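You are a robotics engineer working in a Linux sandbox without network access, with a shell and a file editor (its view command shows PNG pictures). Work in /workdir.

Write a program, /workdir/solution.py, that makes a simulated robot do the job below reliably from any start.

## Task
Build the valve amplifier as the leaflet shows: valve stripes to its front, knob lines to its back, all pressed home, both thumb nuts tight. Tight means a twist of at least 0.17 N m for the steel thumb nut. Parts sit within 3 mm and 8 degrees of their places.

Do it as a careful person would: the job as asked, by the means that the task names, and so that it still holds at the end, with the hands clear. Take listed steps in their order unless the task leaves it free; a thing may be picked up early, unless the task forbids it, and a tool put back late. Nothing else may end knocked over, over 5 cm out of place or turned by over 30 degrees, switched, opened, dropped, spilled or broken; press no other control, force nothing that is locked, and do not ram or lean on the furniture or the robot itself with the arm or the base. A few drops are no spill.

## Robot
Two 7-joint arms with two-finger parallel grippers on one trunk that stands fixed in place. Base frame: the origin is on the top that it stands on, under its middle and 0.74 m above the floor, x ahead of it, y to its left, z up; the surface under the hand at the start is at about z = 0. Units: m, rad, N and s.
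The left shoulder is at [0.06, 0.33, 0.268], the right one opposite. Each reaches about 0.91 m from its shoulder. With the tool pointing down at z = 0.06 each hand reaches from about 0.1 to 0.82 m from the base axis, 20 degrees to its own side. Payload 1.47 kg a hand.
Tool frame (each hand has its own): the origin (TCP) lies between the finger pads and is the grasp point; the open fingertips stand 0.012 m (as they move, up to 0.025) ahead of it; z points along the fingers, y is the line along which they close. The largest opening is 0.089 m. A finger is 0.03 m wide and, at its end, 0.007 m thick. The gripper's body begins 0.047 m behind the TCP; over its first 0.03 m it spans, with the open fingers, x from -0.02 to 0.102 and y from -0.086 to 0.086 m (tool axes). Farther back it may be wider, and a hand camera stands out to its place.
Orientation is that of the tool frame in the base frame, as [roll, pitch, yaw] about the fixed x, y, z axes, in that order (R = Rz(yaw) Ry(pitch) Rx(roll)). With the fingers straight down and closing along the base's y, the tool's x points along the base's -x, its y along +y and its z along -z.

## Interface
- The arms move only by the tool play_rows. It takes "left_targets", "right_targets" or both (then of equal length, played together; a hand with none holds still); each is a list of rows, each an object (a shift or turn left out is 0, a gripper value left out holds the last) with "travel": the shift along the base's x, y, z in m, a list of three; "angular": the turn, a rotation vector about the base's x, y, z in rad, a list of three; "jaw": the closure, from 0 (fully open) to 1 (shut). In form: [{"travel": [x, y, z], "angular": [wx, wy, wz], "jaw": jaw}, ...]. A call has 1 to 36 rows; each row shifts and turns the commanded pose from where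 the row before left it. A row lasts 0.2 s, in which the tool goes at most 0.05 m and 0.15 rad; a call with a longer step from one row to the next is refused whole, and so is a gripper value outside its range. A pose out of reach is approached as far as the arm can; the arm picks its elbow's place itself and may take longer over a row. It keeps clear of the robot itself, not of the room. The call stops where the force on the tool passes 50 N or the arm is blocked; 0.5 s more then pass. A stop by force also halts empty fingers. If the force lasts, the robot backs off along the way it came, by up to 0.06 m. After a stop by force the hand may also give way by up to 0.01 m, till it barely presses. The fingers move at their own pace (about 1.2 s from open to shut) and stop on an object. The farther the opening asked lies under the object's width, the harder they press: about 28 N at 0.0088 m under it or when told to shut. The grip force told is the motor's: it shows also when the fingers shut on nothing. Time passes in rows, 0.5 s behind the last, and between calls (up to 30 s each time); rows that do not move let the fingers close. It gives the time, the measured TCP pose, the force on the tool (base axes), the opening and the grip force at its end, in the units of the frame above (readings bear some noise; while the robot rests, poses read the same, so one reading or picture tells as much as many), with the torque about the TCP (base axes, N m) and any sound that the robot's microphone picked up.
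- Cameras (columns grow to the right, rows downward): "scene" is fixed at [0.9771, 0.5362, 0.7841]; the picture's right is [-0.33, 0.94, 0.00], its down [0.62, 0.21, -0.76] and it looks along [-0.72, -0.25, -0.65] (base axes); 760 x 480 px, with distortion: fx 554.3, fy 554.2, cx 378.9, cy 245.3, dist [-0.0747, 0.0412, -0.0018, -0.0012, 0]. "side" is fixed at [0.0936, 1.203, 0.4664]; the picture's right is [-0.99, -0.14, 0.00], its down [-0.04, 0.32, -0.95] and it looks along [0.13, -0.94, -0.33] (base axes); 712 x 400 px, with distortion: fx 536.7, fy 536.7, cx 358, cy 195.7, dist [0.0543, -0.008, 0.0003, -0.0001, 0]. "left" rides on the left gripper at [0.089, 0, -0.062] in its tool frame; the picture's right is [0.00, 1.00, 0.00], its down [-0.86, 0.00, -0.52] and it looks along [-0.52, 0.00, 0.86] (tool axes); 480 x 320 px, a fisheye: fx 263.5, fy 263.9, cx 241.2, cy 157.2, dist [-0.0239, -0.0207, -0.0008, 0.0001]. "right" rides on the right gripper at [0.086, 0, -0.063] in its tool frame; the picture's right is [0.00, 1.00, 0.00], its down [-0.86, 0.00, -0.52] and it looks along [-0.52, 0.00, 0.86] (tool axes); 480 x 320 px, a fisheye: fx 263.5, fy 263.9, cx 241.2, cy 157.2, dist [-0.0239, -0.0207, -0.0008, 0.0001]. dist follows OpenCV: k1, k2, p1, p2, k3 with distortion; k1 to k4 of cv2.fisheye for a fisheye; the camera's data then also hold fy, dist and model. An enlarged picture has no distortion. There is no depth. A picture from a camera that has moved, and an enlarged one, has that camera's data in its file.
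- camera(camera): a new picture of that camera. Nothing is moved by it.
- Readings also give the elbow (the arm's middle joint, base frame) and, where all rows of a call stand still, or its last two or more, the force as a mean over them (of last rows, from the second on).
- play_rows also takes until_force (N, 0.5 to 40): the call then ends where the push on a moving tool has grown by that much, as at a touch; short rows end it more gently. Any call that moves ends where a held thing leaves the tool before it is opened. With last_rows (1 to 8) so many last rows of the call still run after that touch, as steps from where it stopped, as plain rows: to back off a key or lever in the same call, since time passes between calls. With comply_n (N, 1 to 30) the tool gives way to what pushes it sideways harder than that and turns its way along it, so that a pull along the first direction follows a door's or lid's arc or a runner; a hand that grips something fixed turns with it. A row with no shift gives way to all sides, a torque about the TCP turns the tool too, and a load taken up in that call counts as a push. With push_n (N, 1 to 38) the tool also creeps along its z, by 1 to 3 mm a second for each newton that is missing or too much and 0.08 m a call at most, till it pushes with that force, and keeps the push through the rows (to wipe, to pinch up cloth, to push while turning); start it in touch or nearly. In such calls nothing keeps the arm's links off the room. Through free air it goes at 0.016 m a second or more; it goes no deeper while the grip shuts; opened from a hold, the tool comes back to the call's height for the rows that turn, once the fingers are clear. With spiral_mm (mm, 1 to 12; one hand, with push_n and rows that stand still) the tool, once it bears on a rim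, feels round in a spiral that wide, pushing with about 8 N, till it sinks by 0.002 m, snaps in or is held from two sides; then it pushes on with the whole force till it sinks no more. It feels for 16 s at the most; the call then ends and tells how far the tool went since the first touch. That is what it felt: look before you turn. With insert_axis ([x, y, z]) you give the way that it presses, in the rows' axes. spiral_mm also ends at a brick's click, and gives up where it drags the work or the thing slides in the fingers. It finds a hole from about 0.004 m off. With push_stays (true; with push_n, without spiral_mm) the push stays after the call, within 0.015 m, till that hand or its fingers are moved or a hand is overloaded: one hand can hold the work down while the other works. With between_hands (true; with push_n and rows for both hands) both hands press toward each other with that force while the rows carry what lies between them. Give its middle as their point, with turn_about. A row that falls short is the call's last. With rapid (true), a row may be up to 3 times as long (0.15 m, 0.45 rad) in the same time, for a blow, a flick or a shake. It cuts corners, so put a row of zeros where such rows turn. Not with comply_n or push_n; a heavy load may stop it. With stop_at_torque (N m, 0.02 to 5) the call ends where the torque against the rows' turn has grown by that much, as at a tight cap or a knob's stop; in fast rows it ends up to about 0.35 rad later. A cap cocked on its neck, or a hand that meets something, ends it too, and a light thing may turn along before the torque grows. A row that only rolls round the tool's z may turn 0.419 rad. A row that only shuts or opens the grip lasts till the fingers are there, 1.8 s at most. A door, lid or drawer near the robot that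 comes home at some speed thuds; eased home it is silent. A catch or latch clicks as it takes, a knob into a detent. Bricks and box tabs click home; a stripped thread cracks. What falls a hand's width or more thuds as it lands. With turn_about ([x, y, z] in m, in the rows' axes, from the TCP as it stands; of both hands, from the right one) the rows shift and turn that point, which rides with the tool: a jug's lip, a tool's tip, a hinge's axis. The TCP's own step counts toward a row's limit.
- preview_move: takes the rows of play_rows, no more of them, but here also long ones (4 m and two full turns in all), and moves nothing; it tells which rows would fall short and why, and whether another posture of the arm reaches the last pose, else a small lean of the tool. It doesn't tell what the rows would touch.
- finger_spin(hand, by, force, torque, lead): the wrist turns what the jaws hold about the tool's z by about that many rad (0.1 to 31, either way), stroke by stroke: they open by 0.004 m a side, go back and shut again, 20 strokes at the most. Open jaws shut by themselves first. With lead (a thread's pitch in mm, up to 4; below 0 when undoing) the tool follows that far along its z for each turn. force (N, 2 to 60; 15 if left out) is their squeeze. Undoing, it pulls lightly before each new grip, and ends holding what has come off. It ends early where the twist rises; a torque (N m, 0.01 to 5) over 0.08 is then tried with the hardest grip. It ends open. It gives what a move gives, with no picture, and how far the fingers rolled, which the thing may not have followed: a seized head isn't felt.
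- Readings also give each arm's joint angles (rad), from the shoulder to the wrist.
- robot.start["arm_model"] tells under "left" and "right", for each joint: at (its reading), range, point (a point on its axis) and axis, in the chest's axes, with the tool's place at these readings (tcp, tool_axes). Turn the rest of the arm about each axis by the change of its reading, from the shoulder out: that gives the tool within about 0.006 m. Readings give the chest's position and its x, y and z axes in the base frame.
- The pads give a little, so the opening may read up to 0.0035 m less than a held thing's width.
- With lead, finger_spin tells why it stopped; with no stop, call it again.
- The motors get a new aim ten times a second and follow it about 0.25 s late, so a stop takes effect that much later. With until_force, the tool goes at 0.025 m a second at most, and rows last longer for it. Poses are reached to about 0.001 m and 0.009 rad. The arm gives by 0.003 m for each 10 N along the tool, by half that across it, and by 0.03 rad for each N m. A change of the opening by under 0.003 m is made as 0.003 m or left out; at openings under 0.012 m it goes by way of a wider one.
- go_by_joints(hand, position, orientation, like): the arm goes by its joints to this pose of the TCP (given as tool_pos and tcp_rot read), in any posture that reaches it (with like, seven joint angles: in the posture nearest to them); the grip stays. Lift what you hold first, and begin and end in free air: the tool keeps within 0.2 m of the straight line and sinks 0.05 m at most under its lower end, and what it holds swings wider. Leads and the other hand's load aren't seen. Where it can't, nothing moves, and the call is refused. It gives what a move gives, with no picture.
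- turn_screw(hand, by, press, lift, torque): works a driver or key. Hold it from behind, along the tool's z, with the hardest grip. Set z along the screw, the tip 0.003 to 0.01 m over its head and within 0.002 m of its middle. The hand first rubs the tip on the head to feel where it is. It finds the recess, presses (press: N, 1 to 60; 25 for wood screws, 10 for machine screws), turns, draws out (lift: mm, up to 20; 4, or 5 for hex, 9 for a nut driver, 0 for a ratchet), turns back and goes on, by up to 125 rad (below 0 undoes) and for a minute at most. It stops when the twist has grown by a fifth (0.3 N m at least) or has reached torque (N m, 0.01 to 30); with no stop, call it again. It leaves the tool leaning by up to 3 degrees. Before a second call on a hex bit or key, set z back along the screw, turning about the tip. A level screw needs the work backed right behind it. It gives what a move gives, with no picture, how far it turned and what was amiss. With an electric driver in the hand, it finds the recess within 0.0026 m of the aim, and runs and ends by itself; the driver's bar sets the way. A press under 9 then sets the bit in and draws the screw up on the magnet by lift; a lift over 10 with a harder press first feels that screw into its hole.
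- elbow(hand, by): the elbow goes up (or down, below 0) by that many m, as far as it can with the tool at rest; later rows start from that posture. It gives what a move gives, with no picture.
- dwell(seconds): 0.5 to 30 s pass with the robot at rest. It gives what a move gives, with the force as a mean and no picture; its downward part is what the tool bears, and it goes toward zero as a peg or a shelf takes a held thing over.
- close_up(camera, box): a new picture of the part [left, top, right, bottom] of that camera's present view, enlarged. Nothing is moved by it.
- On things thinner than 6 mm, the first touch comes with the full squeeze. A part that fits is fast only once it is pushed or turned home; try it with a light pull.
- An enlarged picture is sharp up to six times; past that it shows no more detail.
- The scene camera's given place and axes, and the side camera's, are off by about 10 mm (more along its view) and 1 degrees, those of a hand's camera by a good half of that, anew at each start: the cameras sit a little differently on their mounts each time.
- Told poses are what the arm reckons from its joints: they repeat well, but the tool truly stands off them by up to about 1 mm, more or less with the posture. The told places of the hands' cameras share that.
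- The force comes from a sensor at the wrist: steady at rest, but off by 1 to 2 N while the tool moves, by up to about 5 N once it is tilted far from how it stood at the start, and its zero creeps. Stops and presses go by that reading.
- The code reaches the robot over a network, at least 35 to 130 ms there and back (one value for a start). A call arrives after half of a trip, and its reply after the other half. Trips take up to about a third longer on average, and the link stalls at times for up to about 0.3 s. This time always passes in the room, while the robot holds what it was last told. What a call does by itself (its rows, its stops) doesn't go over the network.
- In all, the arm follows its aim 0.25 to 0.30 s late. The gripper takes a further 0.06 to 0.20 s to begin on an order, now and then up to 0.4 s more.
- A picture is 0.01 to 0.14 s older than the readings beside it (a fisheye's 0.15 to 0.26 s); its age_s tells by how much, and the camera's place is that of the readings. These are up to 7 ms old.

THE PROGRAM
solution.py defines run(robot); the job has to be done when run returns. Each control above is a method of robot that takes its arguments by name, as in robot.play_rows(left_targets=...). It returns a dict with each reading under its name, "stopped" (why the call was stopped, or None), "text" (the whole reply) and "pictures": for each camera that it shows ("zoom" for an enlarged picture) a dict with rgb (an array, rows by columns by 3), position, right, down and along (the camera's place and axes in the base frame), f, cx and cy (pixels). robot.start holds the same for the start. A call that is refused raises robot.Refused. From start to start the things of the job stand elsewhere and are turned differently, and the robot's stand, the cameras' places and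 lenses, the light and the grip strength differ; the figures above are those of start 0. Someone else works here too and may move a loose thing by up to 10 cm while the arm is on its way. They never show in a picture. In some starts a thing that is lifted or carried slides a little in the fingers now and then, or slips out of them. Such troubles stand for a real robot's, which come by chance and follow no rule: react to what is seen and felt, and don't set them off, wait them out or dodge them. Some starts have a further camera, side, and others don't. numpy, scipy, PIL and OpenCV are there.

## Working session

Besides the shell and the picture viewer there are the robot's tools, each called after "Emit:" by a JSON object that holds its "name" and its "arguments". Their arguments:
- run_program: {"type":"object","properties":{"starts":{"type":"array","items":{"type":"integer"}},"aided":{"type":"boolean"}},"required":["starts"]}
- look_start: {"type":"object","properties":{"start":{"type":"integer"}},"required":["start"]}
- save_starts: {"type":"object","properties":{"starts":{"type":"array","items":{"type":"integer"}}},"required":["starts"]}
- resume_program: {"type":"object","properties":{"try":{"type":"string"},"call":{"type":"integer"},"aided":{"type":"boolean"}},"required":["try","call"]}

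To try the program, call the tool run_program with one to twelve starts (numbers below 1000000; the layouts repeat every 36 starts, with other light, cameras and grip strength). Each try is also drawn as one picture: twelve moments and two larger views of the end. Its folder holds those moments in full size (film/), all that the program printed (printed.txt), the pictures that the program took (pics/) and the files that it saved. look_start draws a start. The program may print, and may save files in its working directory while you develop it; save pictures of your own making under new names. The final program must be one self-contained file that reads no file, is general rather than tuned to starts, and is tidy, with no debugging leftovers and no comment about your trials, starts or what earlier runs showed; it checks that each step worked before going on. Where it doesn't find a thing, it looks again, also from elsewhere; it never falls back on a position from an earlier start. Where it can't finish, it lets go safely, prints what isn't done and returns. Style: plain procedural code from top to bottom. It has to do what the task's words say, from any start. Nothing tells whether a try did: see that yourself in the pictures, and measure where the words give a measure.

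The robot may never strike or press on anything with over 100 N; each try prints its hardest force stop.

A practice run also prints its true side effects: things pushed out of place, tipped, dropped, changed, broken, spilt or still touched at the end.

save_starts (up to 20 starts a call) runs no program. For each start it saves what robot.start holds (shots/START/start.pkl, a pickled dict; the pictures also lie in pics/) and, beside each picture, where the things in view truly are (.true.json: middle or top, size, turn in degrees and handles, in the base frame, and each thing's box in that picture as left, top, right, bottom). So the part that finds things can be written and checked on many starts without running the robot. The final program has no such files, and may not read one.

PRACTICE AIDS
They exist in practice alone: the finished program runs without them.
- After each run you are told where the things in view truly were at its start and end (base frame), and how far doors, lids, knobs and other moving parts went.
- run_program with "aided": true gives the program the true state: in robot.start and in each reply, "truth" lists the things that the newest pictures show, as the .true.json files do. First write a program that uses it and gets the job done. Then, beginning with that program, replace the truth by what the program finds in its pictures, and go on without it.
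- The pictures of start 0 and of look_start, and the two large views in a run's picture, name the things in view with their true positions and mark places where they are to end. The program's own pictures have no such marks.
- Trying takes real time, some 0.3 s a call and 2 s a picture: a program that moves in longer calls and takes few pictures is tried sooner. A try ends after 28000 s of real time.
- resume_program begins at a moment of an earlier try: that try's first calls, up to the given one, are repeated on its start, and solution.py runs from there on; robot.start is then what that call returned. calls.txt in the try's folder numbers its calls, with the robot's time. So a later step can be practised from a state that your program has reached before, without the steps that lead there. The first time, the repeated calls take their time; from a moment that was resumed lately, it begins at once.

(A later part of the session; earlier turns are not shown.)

```bash
cd /workdir; cat src/e_work.py | sed -n 1,380p
```

```text
# ---------------------------------------------------------------- picking up

CLEAR_MARK = 0.42
DETOUR = 30.0  # the cost of putting a part down elsewhere first


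def extent(part):
    """The two ends of the part's axis."""
    return place_of(part, [[0, 0, 0], [0, 0, PARTS[part["kind"]]["height"]]])


def close_look(hand, part, margin):
    kind = part["kind"]
    return zoom(hand, extent(part), PARTS[kind]["radius"] + (0.04 if kind == "guard" else margin))


def forget(part):
    S.loose = [t for t in S.loose if t is not part]
    S.last_seen[part["kind"]] = middle(part)


def examine(hand, part):
    """Brings what is known of a loose part up to date from close by."""
    kind, upright = part["kind"], is_upright(part)
    view = screened(close_look(hand, part, 0.018), part)
    if kind != "guard" and not part.get("examined"):
        seen = recognise(view, dict(part, level=lowest(part)))
        if is_proven(seen):
            part.update(seen, examined=True)
        if (part["kind"], is_upright(part)) != (kind, upright):
            raise Setback(f"the {kind} is not what it seemed from afar")
    tilt = 0.02 if upright else 0.1
    seen = locate(view, [part], 0.014, [0.002, 0.002, 0.004, tilt, tilt, max(tilt, 0.03)])
    if seen["score"] < CONVINCING - 0.04 or kind != "guard" and not (seen["proof"] > 0.19 and looks_right(view, seen)):
        forget(part)
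        S.barren.append(part)
        raise Setback(f"the {kind} is not where it was")
    level = min((0.0, BOARD + 0.001 * (kind in VALVES), DECK), key=lambda z: abs(z - seen["p"][2]))
    if upright and abs(level - seen["p"][2]) < 0.004:
        ray = middle(seen) - view["at"]
        seen = shifted(seen, ray * (level - seen["p"][2]) / ray[2])
    if apart(middle(seen), middle(part)) > 0.005:
        seen.update(bumps=[], marked=False)
    part.update(seen, examined=True)
    return view


def change_side(hand, part, tried):
    """Hovers over a part with the camera on a side that has not been tried."""
    kind, cloud = part["kind"], obstacles(part)
    tried.append(attitude(hand)[0])

    def hover(psi):
        return hold_pose(part, psi, 0.0) + UP * hover_height(kind), psi, 0.0, PARTS[kind]["width"] + 0.02

    def cost(psi):
        return awkwardness(hand, cloud, *hover(psi)) - 4 * min(abs(wrap(psi - np.array(tried))).min(), 2.1)

    travel(hand, *hover(min(np.radians(np.arange(0, 360, 10)), key=cost)))


def find_mark(hand, part):
    """Examines a loose part and learns how it is turned, going round it if its mark does not show."""
    tried = []
    for _ in range(4):
        view = examine(hand, part)
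        marked, contrast = read_mark(view, part)
        if contrast > CLEAR_MARK:
            part.update(R=marked["R"], marked=True)
        if part.get("marked"):
            return
        change_side(hand, part, tried)
    forget(part)
    raise Setback(f"the mark on the {part['kind']} does not show")


def hold_pose(part, psi, lean):
    """The TCP's place for holding an upright part."""
    p = part["p"] + UP * (PARTS[part["kind"]]["grip"] - PAD) - PAD * orient(psi, lean)[:, 2]
    return np.r_[p[:2], max(p[2], 0.027)]


def hover_height(kind):
    return max(0.045, PARTS[kind]["height"] - PARTS[kind]["grip"] + 0.05)


def blindness(hand, part, p, psi, lean, width):
    """The share of a part that the chassis and the fingers hide from a hand at this pose."""
    R = orient(psi, lean)
    screens = [(S.chassis, BOXES["chassis"]), (dict(p=p, R=R), finger_boxes(width))]
    return hidden(dict(camera_at(hand, p, R), screens=screens), place_of(part, HULLS[part["kind"]][::7])).mean()


def hold_cost(hand, cloud, part, psi, lean, width):
    """How awkward it is to hold an upright part like this, and to keep it in view."""
    p = hold_pose(part, psi, lean)
    view = dict(camera_at(hand, p, orient(psi, lean)), screens=[(S.chassis, BOXES["chassis"])])
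    return (awkwardness(hand, cloud[apart(cloud, p) < 0.22], p, psi, lean, width) + rebuff(part, p, psi, lean, width)
            + 2 * hidden(view, middle(part)[None])[0])


def repetition(hand, psi):
    """A cost for coming from a side from which this step has failed more than once."""
    failures = sum(abs(wrap(psi - failed)) < 0.6 for who, failed in S.foiled if who == hand)
    return 4 * np.maximum(0, failures - 1)


def choose_grasp(part, seat):
    """The cost, the hand, its headings at the part and at the seat, and its lean."""
    kind = part["kind"]
    goal, cloud, width = seated(kind, seat), obstacles(part), PARTS[kind]["width"]
    angles = np.radians(np.arange(0, 360, 10))
    pick_psi, seat_psi = heading(part["R"][:, 0]) + angles, heading(goal["R"][:, 0]) + angles
    rules = np.zeros((36, 36))
    if kind in MARKED:
        rules += 1000 * (1 - np.eye(36))
    if kind in VALVES:
        rules += 3 * np.maximum(0, abs(wrap(angles + np.pi / 2)) - 0.8)
    if kind == "guard":
        rules += 1000 * (np.arange(36) % 18 + np.arange(36)[:, None] % 18)
    options = []
    for lean, hand in product((0.0, -0.12, -0.24, 0.2, 0.4), S.calibrated):
        leaning = abs(lean) * (2 if kind == "knob" and lean < 0 else 12)
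        if options and min(options)[0] < 1.5 + leaning:
            continue
        at_part, at_seat = (np.array([hold_cost(hand, cloud, t, psi, lean, width + spare) for psi in psis])
                            for t, psis, spare in ((part, pick_psi, 0.016), (goal, seat_psi, 0.008)))
        winding = abs(wrist_turn(hand, part["p"], pick_psi)[:, None] - wrist_turn(hand, goal["p"], seat_psi))
        at_part += repetition(hand, pick_psi)
        if apart(S.aim[hand][0], part["p"]) < 0.03:
            at_part += 0.3 * abs(wrap(pick_psi - attitude(hand)[0]))
        cost = rules + at_part[:, None] + np.minimum(at_seat, DETOUR) + 0.15 * winding
        i, j = np.unravel_index(cost.argmin(), cost.shape)
        options.append((cost[i, j] + leaning + 0.5 * (hand in S.parked), hand, pick_psi[i], seat_psi[j], lean))
    return min(options)


def pick_upright(part, seat):
    """Hovers over a part until its place and its mark are certain, and takes it as the seat needs it."""
    kind = part["kind"]
    cost, hand, psi, seat_psi, lean = choose_grasp(part, seat)
    for _ in range(5):
        if cost >= 100:
            return pick_toppled(part)
        spot, S.approach = hold_pose(part, psi, lean), (hand, psi)
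        travel(hand, spot + UP * hover_height(kind), psi, lean, PARTS[kind]["width"] + 0.02)
        find_mark(hand, part) if kind in MARKED else examine(hand, part)
        viewer = hand
        cost, hand, psi, seat_psi, lean = choose_grasp(part, seat)
        same_view = hand == viewer and (kind not in VALVES or abs(wrap(psi - attitude(hand)[0])) < 0.6)
        if cost < 100 and same_view and apart(spot, hold_pose(part, psi, lean)) < 0.008:
            part["R"] = turn(UP * (psi - seat_psi + heading(S.chassis["R"][:, 0])))
            return take(hand, part, hold_pose(part, psi, lean), psi, lean, PARTS[kind]["width"])
    raise Setback(f"the {kind} does not keep its place")


def take(hand, part, p, psi, lean, width):
    """Goes down round a part, grips it and lifts it."""
    kind = part["kind"]
    spread = best_spread(obstacles(), p, psi, lean, width)
    travel(hand, p + UP * hover_height(kind), psi, lean, spread)
    unloaded = upward_force(hand)
    part["bumps"] = part.get("bumps", []) + [fingertips(p, psi, lean, spread)]
    if feel_along(hand, p - S.aim[hand][0], 5, 0.004) and tool(hand)[0][2] > p[2] + 0.008:
        raise Setback(f"something is in the way of the fingers at the {kind}")
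    set_fingers(hand, 0.0)
    if abs(opening(hand) - width) > (0.003 if is_upright(part) else 0.008):
        set_fingers(hand, max(width, opening(hand)) + 0.012)
        raise Setback(f"the fingers missed the {kind}")
    forget(part)
    p, R = tool(hand)
    load = thing(kind, (part["p"] - p) @ R, R.T @ part["R"], width=opening(hand), psi=psi, lean=lean, setbacks=0)
    S.held[hand] = shifted(load, middle(load) * [0, -1, 0])
    S.vacated.append(part)
    S.barren = []
    if kind in VALVES and is_upright(part) and part["p"][2] < 0.03:
        note_cup(part["p"])
    for lift in (0.009, 0.018):
        rise(hand, p[2] + lift, 0.005)
        if is_stuck(hand, unloaded) and not work_loose(hand, unloaded):
            feel_along(hand, p - S.aim[hand][0], 6)
            S.loose.append(let_go(hand))
            raise Setback(f"the {kind} does not come loose")


def note_cup(p):
    S.cups = [cup for cup in S.cups if apart(cup["p"], p) > 0.02] + [thing("cup", p, np.eye(3))]


def is_stuck(hand, unloaded):
    """Whether the hand bears clearly more than its load weighs."""
    return unloaded - upward_force(hand) > (3.5 if S.held[hand]["kind"] == "guard" else 2.0)


def work_loose(hand, unloaded):
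    """Rocks a part that sticks in its holder about its foot; tells whether that has freed it."""
    pivot = (carried(hand)["p"] + 0.01 * UP - tool(hand)[0]).tolist()
    for axis in np.eye(3)[[1, 1, 0, 0, 1, 1, 0, 0]]:
        rows = [{"angular": (0.1 * way * axis).tolist()} for way in (1, 1, -1, -1, -1, -1, 1, 1) * 4]
        play(hand, rows + [{}] * 3, turn_about=pivot)
        if not is_stuck(hand, unloaded):
            return True
    return False


def holds_load(hand):
    return S.held[hand] is not None and abs(opening(hand) - S.held[hand]["width"]) < 0.005


def inspect_load(hand, mark=True):
    """Sees how the part sits between the fingers now, unless a post hides it."""
    if not holds_load(hand):
        raise Setback("the part has left the fingers")
    p, R = tool(hand)
    kind = S.held[hand]["kind"]
    for _ in range(3):
        expected = carried(hand)
        view = close_look(hand, expected, 0.01)
        if hidden(dict(view, screens=[(S.chassis, BOXES["chassis"][-2:])]), extent(expected)).any():
            break
        swung = [shifted(expected, 0, R[:, 1] * tilt) for tilt in (-0.15, 0.15, -0.3, 0.3)]
        slide, tilt = {"guard": (0.002, 0.015)}.get(kind, (0.0002, 0.15 * PARTS[kind]["height"] + 0.003))
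        seen = track(view, expected, [0.001 + slide, slide, 0.0002, 0.002, 0.002, tilt], 0.02, swung, R.T[[0, 2, 1]])
        if seen["score"] < 0.2:
            raise Setback(f"the {kind} does not show between the fingers")
        if kind in MARKED and mark:
            marked, contrast = read_mark(view, seen, 0.5)
            seen = marked if contrast > CLEAR_MARK else seen
        S.held[hand].update(p=(seen["p"] - p) @ R, R=R.T @ seen["R"])
        if np.linalg.norm(middle(seen) - middle(expected)) < 0.005:
            break


def let_go(hand, spare=0.009):
    part = carried(hand)
    set_fingers(hand, S.held[hand]["width"] + spare)
    S.held[hand] = None
    S.last_seen[part["kind"]] = middle(part)
    return part


# ---------------------------------------------------------------- standing up what has toppled

LEANS = (-0.6, -0.48, -0.34, -0.15, 0.0, 0.2, 0.45, 0.8, 1.0, 1.1)


def righting_lean(load):
    """The lean at which the hand holds its load upright."""
    return np.arctan2(load["R"][0, 2], -load["R"][2, 2])


def resting_places(kind):
    """Where parts have been and nothing is now: cups for valves, its rails for the guard, level ground for others."""
    def suits(part):
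        return part["kind"] == kind if kind == "guard" else part["kind"] in ON_LEVEL_GROUND or not is_upright(part)

    places = [np.r_[middle(part)[:2], lowest(part)] for part in S.vacated if suits(part) and lowest(part) < 0.03]
    places = [cup["p"] for cup in S.cups] if kind in VALVES else places
    return [p for p in places if not is_taken(thing(kind, p, np.eye(3)))]


def pose_for(load, place, psi, lean):
    """The TCP's place when the load rests at a place, and the load as it then rests."""
    R = orient(psi, lean)
    part = thing(load["kind"], R @ load["p"], R @ load["R"])
    p = place - np.r_[(part["p"] if is_upright(part) else middle(part))[:2], lowest(part)]
    return p, shifted(part, p)


def release_pose(load, place, psi):
    """The TCP, lean, fall and cost for leaving the load at a place, as upright as the hand can."""
    kind = load["kind"]
    lean = np.clip(righting_lean(load), -0.6, 1.25 if PARTS[kind]["height"] > 0.03 else 1.1)
    p, part = pose_for(load, place, psi, lean)
    fall = max(0.0, 0.002 - (p[2] - place[2]) - underside(lean, load["width"]))
    tilt = np.arccos(min(part["R"][2, 2], 1.0))
    topples = tilt > (0.12 if kind in VALVES else 0.25 if kind == "shield" else 9) or kind in VALVES and fall > 0
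    return p + fall * UP, lean, fall, (40 if kind in VALVES else 4) * tilt + 200 * fall + 100 * topples


def ways_to_release(hand, load, cloud, places):
    """Costs, places and headings for leaving the load upright, the best first."""
    kind, ways = load["kind"], []
    for place, psi in product(places, load["psi"] + np.radians(np.arange(0, 1 if kind == "guard" else 360, 20))):
        p, lean, _, cost = release_pose(load, place, psi)
        if kind not in VALVES:
            cost += 300 * max(0, PARTS[kind]["radius"] + 0.008 - apart(cloud, place).min())
            cost += 20 * max(0, apart(place, S.chassis["p"]) - 0.35)
        if cost < 100:
            cost += tilted_awkwardness(hand, cloud, p, psi, lean, load["width"] + 0.014)
        if cost < 100:
            ways.append((cost, place, psi))
    return sorted(ways, key=lambda way: way[0])


def toppled_holds(part):
    """Poses of the hand round a toppled part, each with the part as the hand would then hold it."""
    kind = part["kind"]
    height, width, floor = PARTS[kind]["height"], PARTS[kind]["width"], max(lowest(part), 0.0)
    stations = (0.033, 0.043) if kind == "shield" else (height / 2,)
    if kind in VALVES:
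        stations = np.arange(0.018, height - 0.012, 0.007)
    twists = np.arange(0, 2 * np.pi, np.pi if abs(part["R"][2, 2]) < 0.95 else np.pi / 4)
    grips = list(product([part], stations, twists, [width]))
    if kind == "shield":
        grips += product([shifted(part, 0, part["R"][:, 1] * np.pi)], stations, twists, [width])
        grips += product([part], [height / 2], twists + np.pi / 2, [height])
    holds = []
    for (end, along, twist, width), lean, x in product(grips, LEANS, (-0.007, 0.0, 0.007) if height < 0.03 else (0.0,)):
        psi = heading(part["R"][:, 2]) + twist
        R, point = orient(psi, lean), place_of(end, UP * along)
        p = point - R @ [x, 0, 0.01]
        p[2] = max(p[2], floor + 0.002 - underside(lean, width))
        across, _, ahead = (point - p) @ R
        if abs(across) < 0.009 and ahead < 0.02:
            holds.append((p, lean, thing(kind, (end["p"] - p) @ R, R.T @ end["R"], width=width, psi=psi)))
    return holds


def ranked_holds(hands, part, cloud, limit):
    """Costs, hands and holds for a toppled part, the best first; the second cost leaves out standing it up."""
    ranked = []
    for hand, (p, lean, load) in product(hands, toppled_holds(part)):
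        standing = min(release_pose(load, np.zeros(3), 0.0)[3], DETOUR)
        if standing < limit:
            pose = (p, load["psi"], lean, best_spread(cloud, p, load["psi"], lean, load["width"]))
            cost = tilted_awkwardness(hand, cloud, *pose) + min(rebuff(part, *pose), 60) + 0.5 * (hand in S.parked)
            cost += (standing == DETOUR) * 2 * abs(lean) + 40 * max(0, abs(middle(load)[0]) - 0.012)
            cost += repetition(hand, load["psi"])
            if apart(S.aim[hand][0], p) < 0.04:
                cost += 0.3 * np.hypot(wrap(load["psi"] - attitude(hand)[0]), lean - attitude(hand)[1])
            if cost < 100:
                ranked.append((cost + standing, cost, hand, p, lean, load))
    return sorted(ranked, key=lambda hold: hold[0])


def choose_toppled_hold(part):
    """The hand, its place and lean, and the load as it will be held."""
    kind, others = part["kind"], obstacles(part)
    places = resting_places(kind)
    if kind not in VALVES and lowest(part) < 0.03:
        places.append(np.r_[middle(part)[:2], lowest(part)])
    options = []
    for _, cost, hand, p, lean, load in ranked_holds(S.calibrated, part, obstacles(), 100)[:5]:
        ways = ways_to_release(hand, load, others, places)
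        options.append((cost + (ways[0][0] if ways else DETOUR), hand, p, lean, load))
    if not options:
        forget(part)
        raise Setback(f"the hand cannot get round the {kind} as it lies")
    return min(options, key=lambda option: option[0])[1:]


def find_cups(view, part):
    """Notes the empty cups that stand beside a toppled part."""
    height, across = PARTS[part["kind"]]["height"], unit(np.cross(UP, part["R"][:, 2]))
    for along, aside in product(np.arange(0, height + 0.015, 0.025), (-0.036, 0.036)):
        guess = thing("cup", (place_of(part, along * UP) + aside * across) * [1, 1, 0] + BOARD * UP, np.eye(3))
        cup = locate(view, [guess], 0.015, [0.002, 0.002, 0.0005, 0, 0, 0], 2)
        if cup["proof"] > CONVINCING:
            note_cup(cup["p"])


def size_up(hand, part, hover, psi, lean, width):
    """Learns how a toppled part lies from a picture between the fingers and one from the side."""
    travel(hand, hover, psi, lean, width)
    views = [examine(hand, part)]
    if part["kind"] in VALVES:
        find_cups(screened(zoom(hand, extent(part), 0.05)), part)
    cloud = obstacles()
    asides = [(hover + orient(psi) @ [0, y, -up], psi, lean, 0.0) for up in (0.0, 0.04) for y in (-0.055, 0.055)]
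    cost, aside = min(((tilted_awkwardness(hand, cloud, *pose) + 10 * blindness(hand, part, *pose) + pose[0][2], pose)
                       for pose in asides), key=lambda option: option[0])
    if cost < 20 and succeeds(travel, hand, *aside):
        views.append(screened(close_look(hand, part, 0.018), part))
    part.update(triangulated(views, part))


def pick_toppled(part):
```

```bash
cd /workdir; cat src/e_work.py | sed -n 380,724p
```

```text
def pick_toppled(part):
    """Takes a toppled part, if it can with the hand leaning so that the opposite lean stands it up."""
    hand, p, lean, load = choose_toppled_hold(part)
    for _ in range(4):
        S.approach = (hand, load["psi"])
        spread = best_spread(obstacles(), p, load["psi"], lean, load["width"])
        size_up(hand, part, p + UP * hover_height(part["kind"]), load["psi"], lean, spread)
        viewer, spot = hand, p
        hand, p, lean, load = choose_toppled_hold(part)
        if hand == viewer and apart(p, spot) < 0.03 and abs(wrap(load["psi"] - attitude(hand)[0])) < 0.3:
            part.update(p=p + orient(load["psi"], lean) @ load["p"], R=orient(load["psi"], lean) @ load["R"])
            return take(hand, part, p, load["psi"], lean, load["width"])
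    raise Setback(f"the {part['kind']} does not lie still")


def lay_down(hand):
    """Lays a load that cannot be stood up as it is held where the hand gets round it better."""
    load, cloud = S.held[hand], obstacles()
    lean, ways = load["lean"], []
    for place, psi in product(resting_places("shield"), np.radians(np.arange(0, 360, 30))):
        p, part = pose_for(load, place, psi, lean)
        if clearance(cloud, p, psi, lean, load["width"] + 0.016, load) > 0.006:
            ways.append((tilted_awkwardness(hand, cloud, p, psi, lean, load["width"] + 0.016), p, psi, part))
    options = []
    for cost, p, psi, part in sorted(ways, key=lambda way: way[0])[:30]:
        holds = ranked_holds(S.calibrated, part, cloud, DETOUR)
        options.append((cost + (holds[0][0] if holds else DETOUR), p, psi))
        if options[-1][0] < 1:
            break
    cost, p, psi = min(options, key=lambda option: option[0], default=(100, None, None))
    if cost >= 100:
        raise Setback(f"there is no place to put the {load['kind']} down")
    travel(hand, p + 0.03 * UP, psi, lean)
    feel_along(hand, -0.038 * UP, 3)
    if not holds_load(hand):
        raise Setback("the part has left the fingers")
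    S.loose.append(let_go(hand, 0.016))
    rise(hand, p[2] + 0.06, 0.012)


def put_down(hand, seat=None):
    """Leaves the load standing on a free place, to be taken again from above as the seat needs it."""
    load = S.held[hand]
    kind = load["kind"]

    def with_next_grasp(way):
        cost, place, psi = way
        return cost + choose_grasp(pose_for(load, place, psi, righting_lean(load))[1], seat)[0]

    ways = ways_to_release(hand, load, obstacles(), resting_places(kind))
    if seat and kind in MARKED and is_upright(S.vacated[-1]):
        ways = sorted(ways[:24], key=with_next_grasp)
    for _, place, psi in ways[:4]:
        p, lean, _, _ = release_pose(load, place, psi)
        if succeeds(travel, hand, p + 0.04 * UP - 0.035 * compass(psi) * (kind in VALVES), psi, lean):
            break
    else:
        return lay_down(hand)
    if kind in VALVES:
        cup = thing("cup", place, np.eye(3))
        view = zoom(hand, place + 0.012 * UP, 0.03)
        view["screens"].append((carried(hand), BOXES[kind]))
        cup = locate(screened(view), [cup], 0.012, [0.002, 0.002, 0.0005, 0, 0, 0])
        place = np.r_[cup["p"][:2], place[2]] if cup["score"] > CONVINCING else place
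    inspect_load(hand, False)
    p, lean, fall, cost = release_pose(S.held[hand], place, psi)
    if cost >= 100:
        raise Setback(f"the {kind} has swung in the fingers")
    move(hand, [(p + 0.04 * UP, psi, lean), (p + 0.018 * UP, psi, lean)], 0.015)
    feel_along(hand, -UP * (0.018 if fall else 0.024), 3, 0.0015)
    if kind in VALVES and not sinks_to(hand, place[2]):
        raise Setback(f"the {kind} does not go into the cup")
    part = let_go(hand, 0.016)
    S.loose.append(thing(kind, np.r_[part["p"][:2], place[2]], turn(UP * heading(part["R"][:, 0]))))
    rise(hand, p[2] + 0.06, 0.012)


# ---------------------------------------------------------------- fitting

def carry_pose(hand, seat, lift=0.0):
    """The pose that holds the load upright over its seat, and turned as the leaflet shows it."""
    load = S.held[hand]
    lean = righting_lean(load)
    psi = heading(S.chassis["R"][:, 0]) - heading(orient(0.0, lean) @ load["R"][:, 0])
    return place_of(S.chassis, seat) + lift * UP - orient(psi, lean) @ load["p"], psi, lean


def can_be_fitted(hand, seat):
    """Whether the load can go onto its seat the way it is held."""
    kind = S.held[hand]["kind"]
    p, psi, lean = carry_pose(hand, seat)
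    return (not is_tilted(lean) and is_upright(S.vacated[-1]) and S.held[hand]["setbacks"] < 3
            and awkwardness(hand, obstacles(), p, psi, lean, PARTS[kind]["width"] + 0.004) < 20)


def recheck_chassis(hand, spot):
    """The chassis as a picture of the part of it round a spot shows it."""
    view = screened(zoom(hand, spot, 0.055))
    if S.held[hand]:
        view["screens"].append((carried(hand), BOXES[S.held[hand]["kind"]]))
    seen = track(view, S.chassis, [0.0005, 0.0005, 0, 0, 0, 0.002], 0.006)
    return seen if seen["score"] > CONVINCING else None


def refind_chassis():
    view = look_at(place_of(S.chassis, [[-0.16, 0, DECK], [0.16, 0, DECK]]), 0.08)
    guesses = [shifted(S.chassis, 0, UP * yaw) for yaw in np.arange(-0.5, 0.51, 0.05)]
    spread = [0.003, 0.003, 0, 0, 0, 0.02]
    seen = best_of([track(screened(view), S.chassis, spread, 0.02), locate(view, guesses, 0.1, spread, 8)])
    if seen["score"] < CONVINCING - 0.04:
        raise Setback("the chassis does not show")
    S.chassis = seen


def aim_at_stud(hand, seat):
    stud = thing("stud", place_of(S.chassis, [*seat[:2], GUARD_TOP]), np.eye(3))
    view = zoom(hand, stud["p"] + 0.006 * UP, 0.015)
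    view["screens"].append((carried(hand), BOXES["nut"]))
    seen = locate(view, [stud], 0.006, [0.002, 0.002, 0, 0, 0, 0])
    if seen["score"] > CONVINCING:
        S.chassis = shifted(S.chassis, seen["p"] - stud["p"])


def is_down(hand, level):
    """Whether the load's foot is at this level rather than on the rim over it."""
    return abs(carried(hand)["p"][2] - level) < 0.4 * min(PARTS[S.held[hand]["kind"]]["entry"], 0.013)


def sinks_to(hand, level):
    """Eases the load from a rim down to a level, feeling for the hole if need be."""
    for _ in range(3):
        height = carried(hand)["p"][2] - level
        if height > 0.002:
            feel_along(hand, -UP * (height + 0.006), 9, max(0.001, height / 20))
        if is_down(hand, level) or height < 0 or not holds_load(hand):
            break
        play(hand, [{}] * 8, push_n=8, spiral_mm=4, insert_axis=[0, 0, -1])
    return is_down(hand, level) and holds_load(hand)


def lower_onto(hand, seat):
    """Brings the load over its seat, lines it up by sight and lowers it by touch."""
    kind = S.held[hand]["kind"]
    entry = PARTS[kind]["entry"]
    for _ in range(4):
        hover = carry_pose(hand, seat, entry + 0.02)
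        travel(hand, *hover)
        succeeds(unfold, hand)
        inspect_load(hand)
        if not can_be_fitted(hand, seat):
            raise Setback("the part has shifted too far in the fingers")
        chassis = recheck_chassis(hand, place_of(S.chassis, seat) + UP * entry)
        if chassis is None:
            refind_chassis()
            continue
        if kind == "nut":
            aim_at_stud(hand, seat)
        elif kind != "guard":
            S.chassis = chassis
        if np.linalg.norm(carry_pose(hand, seat, entry + 0.02)[0] - hover[0]) < 0.005:
            break
    else:
        raise Setback("the part cannot be lined up with its seat")
    move(hand, [carry_pose(hand, seat, entry + 0.004)], 0.008)
    touched = feel_along(hand, -UP * (entry + 0.012), 3, 0.0015)
    if not is_down(hand, seat[2]):
        inspect_load(hand)
    beside = apart(carried(hand)["p"], place_of(S.chassis, seat)) > 0.003
    if beside or not touched or not sinks_to(hand, seat[2]):
        raise Setback("the part does not go down onto its seat")


def straighten(hand, seat):
    """Centres the entered part and turns its mark right."""
    for _ in range(3):
        inspect_load(hand)
        p, psi, lean = carry_pose(hand, seat)
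        here, skew = S.aim[hand][0], abs(wrap(psi - attitude(hand)[0]))
        if skew > 0.03 or apart(p, here) > 0.001:
            move(hand, [(np.r_[p[:2], here[2]], psi, lean)], 0.004)
        if skew < 0.06:
            return


def press_home(hand, seat):
    """Pushes until the part is heard to snap in."""
    kind = S.held[hand]["kind"]
    for force in (25, 30, 35):
        if S.snapped:
            return
        if kind in MARKED:
            straighten(hand, seat)
        play(hand, [{}] * 8, push_n=force, insert_axis=[0, 0, -1])
        if not S.snapped:
            regrip(hand, seat)
    if not S.snapped:
        raise Setback("the part does not snap in")


def regrip(hand, seat):
    """Lets the entered part right itself, and takes hold of it squarely again."""
    load, (psi, lean) = S.held[hand], attitude(hand)
    part = let_go(hand, 0.008)
    part = thing(part["kind"], np.r_[place_of(S.chassis, seat)[:2], part["p"][2]], turn(UP * heading(part["R"][:, 0])))
    move(hand, [(hold_pose(part, psi, lean), psi, lean)], 0.004)
    set_fingers(hand, 0.0)
    p, R = tool(hand)
    S.held[hand] = dict(load, p=(part["p"] - p) @ R, R=R.T @ part["R"])


def tighten(hand, seat):
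    """Spins the nut down until the wrist feels the twist, and sees that it has come down."""
    let_go(hand)
    centre, home = place_of(S.chassis, seat), (*seat[:2], GUARD_TOP + 0.0005)
    for spins in range(7):
        move(hand, [(np.r_[centre[:2], 0.196], attitude(hand)[0], 0.0)], 0.008)
        reply = act("finger_spin", hand=hand, by=31, force=15, torque=0.25, lead=1.0)
        S.aim[hand] = tool(hand)
        if reply["stopped"] or spins > 2:
            nut = inspect_seat(hand, "nut", home)
            if nut["score"] < CONVINCING:
                raise Setback("the nut is not on its stud")
            if "torque" in (reply["stopped"] or "") and nut["p"][2] < home[2] + 0.004:
                return
    S.loose.append(nut)
    raise Setback("the nut does not come tight")


def inspect_seat(hand, kind, seat):
    """The part as it shows on its seat once the hand is off it."""
    rise(hand, seat[2] + PARTS[kind]["height"] + 0.05, 0.02)
    rest(hand)
    if kind in SNAPPING:
        S.chassis = recheck_chassis(hand, place_of(S.chassis, seat)) or S.chassis
    goal = seated(kind, seat)
    view = screened(close_look(hand, goal, 0.02), S.chassis)
    seen = track(view, goal, [0.001, 0.001, 0.002, 0.02, 0.02, 0.01], 0.006)
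    marked, contrast = read_mark(view, seen, 0.6) if kind in MARKED else (seen, 0.0)
    return dict(marked, marked=True) if contrast > CLEAR_MARK else seen


def check_mark(hand, kind, seat):
    """Looks whether the line or stripe of a part that is home points the right way."""
    tried = []
    for _ in range(3):
        seen = inspect_seat(hand, kind, seat)
        if seen.get("marked"):
            if abs(wrap(heading(seen["R"][:, 0]) - heading(S.chassis["R"][:, 0]))) > np.radians(8):
                S.faults.append(f"the mark on a {kind} is askew")
            return
        change_side(hand, seated(kind, seat), tried)
    print(f"The mark on the {kind} does not show.")


def fit_load(hand, seat):
    """Puts the load in its place, makes it fast and checks the result."""
    kind = S.held[hand]["kind"]
    S.snapped = False
    try:
        lower_onto(hand, seat)
        if kind in SNAPPING:
            press_home(hand, seat)
    except Setback:
        if not (S.snapped and kind in SNAPPING):
            raise
    if kind == "nut":
        return tighten(hand, seat)
    if S.held[hand]:
        let_go(hand)
    if kind in MARKED:
        return succeeds(check_mark, hand, kind, seat)
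    seen = inspect_seat(hand, kind, seat)
    if kind in SNAPPING:
        return
    if seen["score"] < CONVINCING:
        raise Setback(f"the {kind} does not show on its seat")
    ends = [[-0.145, 0, 0], [0.145, 0, 0]] if kind == "guard" else [[0, 0, 0]]
    if abs(place_of(seen, ends)[:, 2] - seat[2]).max() > 0.005:
        S.loose.append(seen)
        raise Setback(f"the {kind} is not down on its seat")


# ---------------------------------------------------------------- the job

def next_part(kind):
    """The part of this kind to use next; one that stands comes first."""
    if missing(kind):
        search_for(kind)
    parts = [t for t in S.loose if t["kind"] == kind]
    if not parts:
        raise Setback(f"no {kind} is to be found")
    return min(parts, key=lambda t: apart(t["p"], S.chassis["p"]) + (not is_upright(t)))


def recover():
    """After a setback: notes what the hands still hold and lifts them clear."""
    for hand in HANDS:
        S.aim[hand] = tool(hand)
        if S.held[hand] and not holds_load(hand):
            let_go(hand)
        elif S.held[hand]:
            S.held[hand]["setbacks"] += 1
        if hand not in S.parked:
            rise(hand, S.aim[hand][0][2] + 0.02, 0.005)
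            rise(hand, 0.25)


def carry_out(name, kind, seat):
    S.foiled = []
    for _ in range(16):
        S.approach = None
        try:
            hand = next((h for h in HANDS if S.held[h]), None)
            if hand is None:
                part = next_part(kind)
                pick_upright(part, seat) if is_upright(part) else pick_toppled(part)
            elif can_be_fitted(hand, seat):
                return fit_load(hand, seat)
            else:
                put_down(hand, seat) if S.held[hand]["setbacks"] < 6 else lay_down(hand)
        except Setback as setback:
            print(f"{name}: {setback}")
            if S.approach:
                S.foiled.append(S.approach)
            recover()
    raise Setback(f"the {name} would not go on")


def run(robot):
    begin(robot)
    try:
        survey()
        for step in STEPS:
            carry_out(*step)
            S.fitted.append(step)
    except Setback as setback:
        print("Stopped:", setback)
    for hand in HANDS:
        for leave in (put_down, lay_down):
            if S.held[hand]:
                succeeds(leave, hand)
    for hand in HANDS:
        succeeds(park, hand)
    undone = S.faults + [name for name, _, _ in STEPS[len(S.fitted):]]
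    print("Not done: " + ", ".join(undone) if undone else "The amplifier is built.")
```

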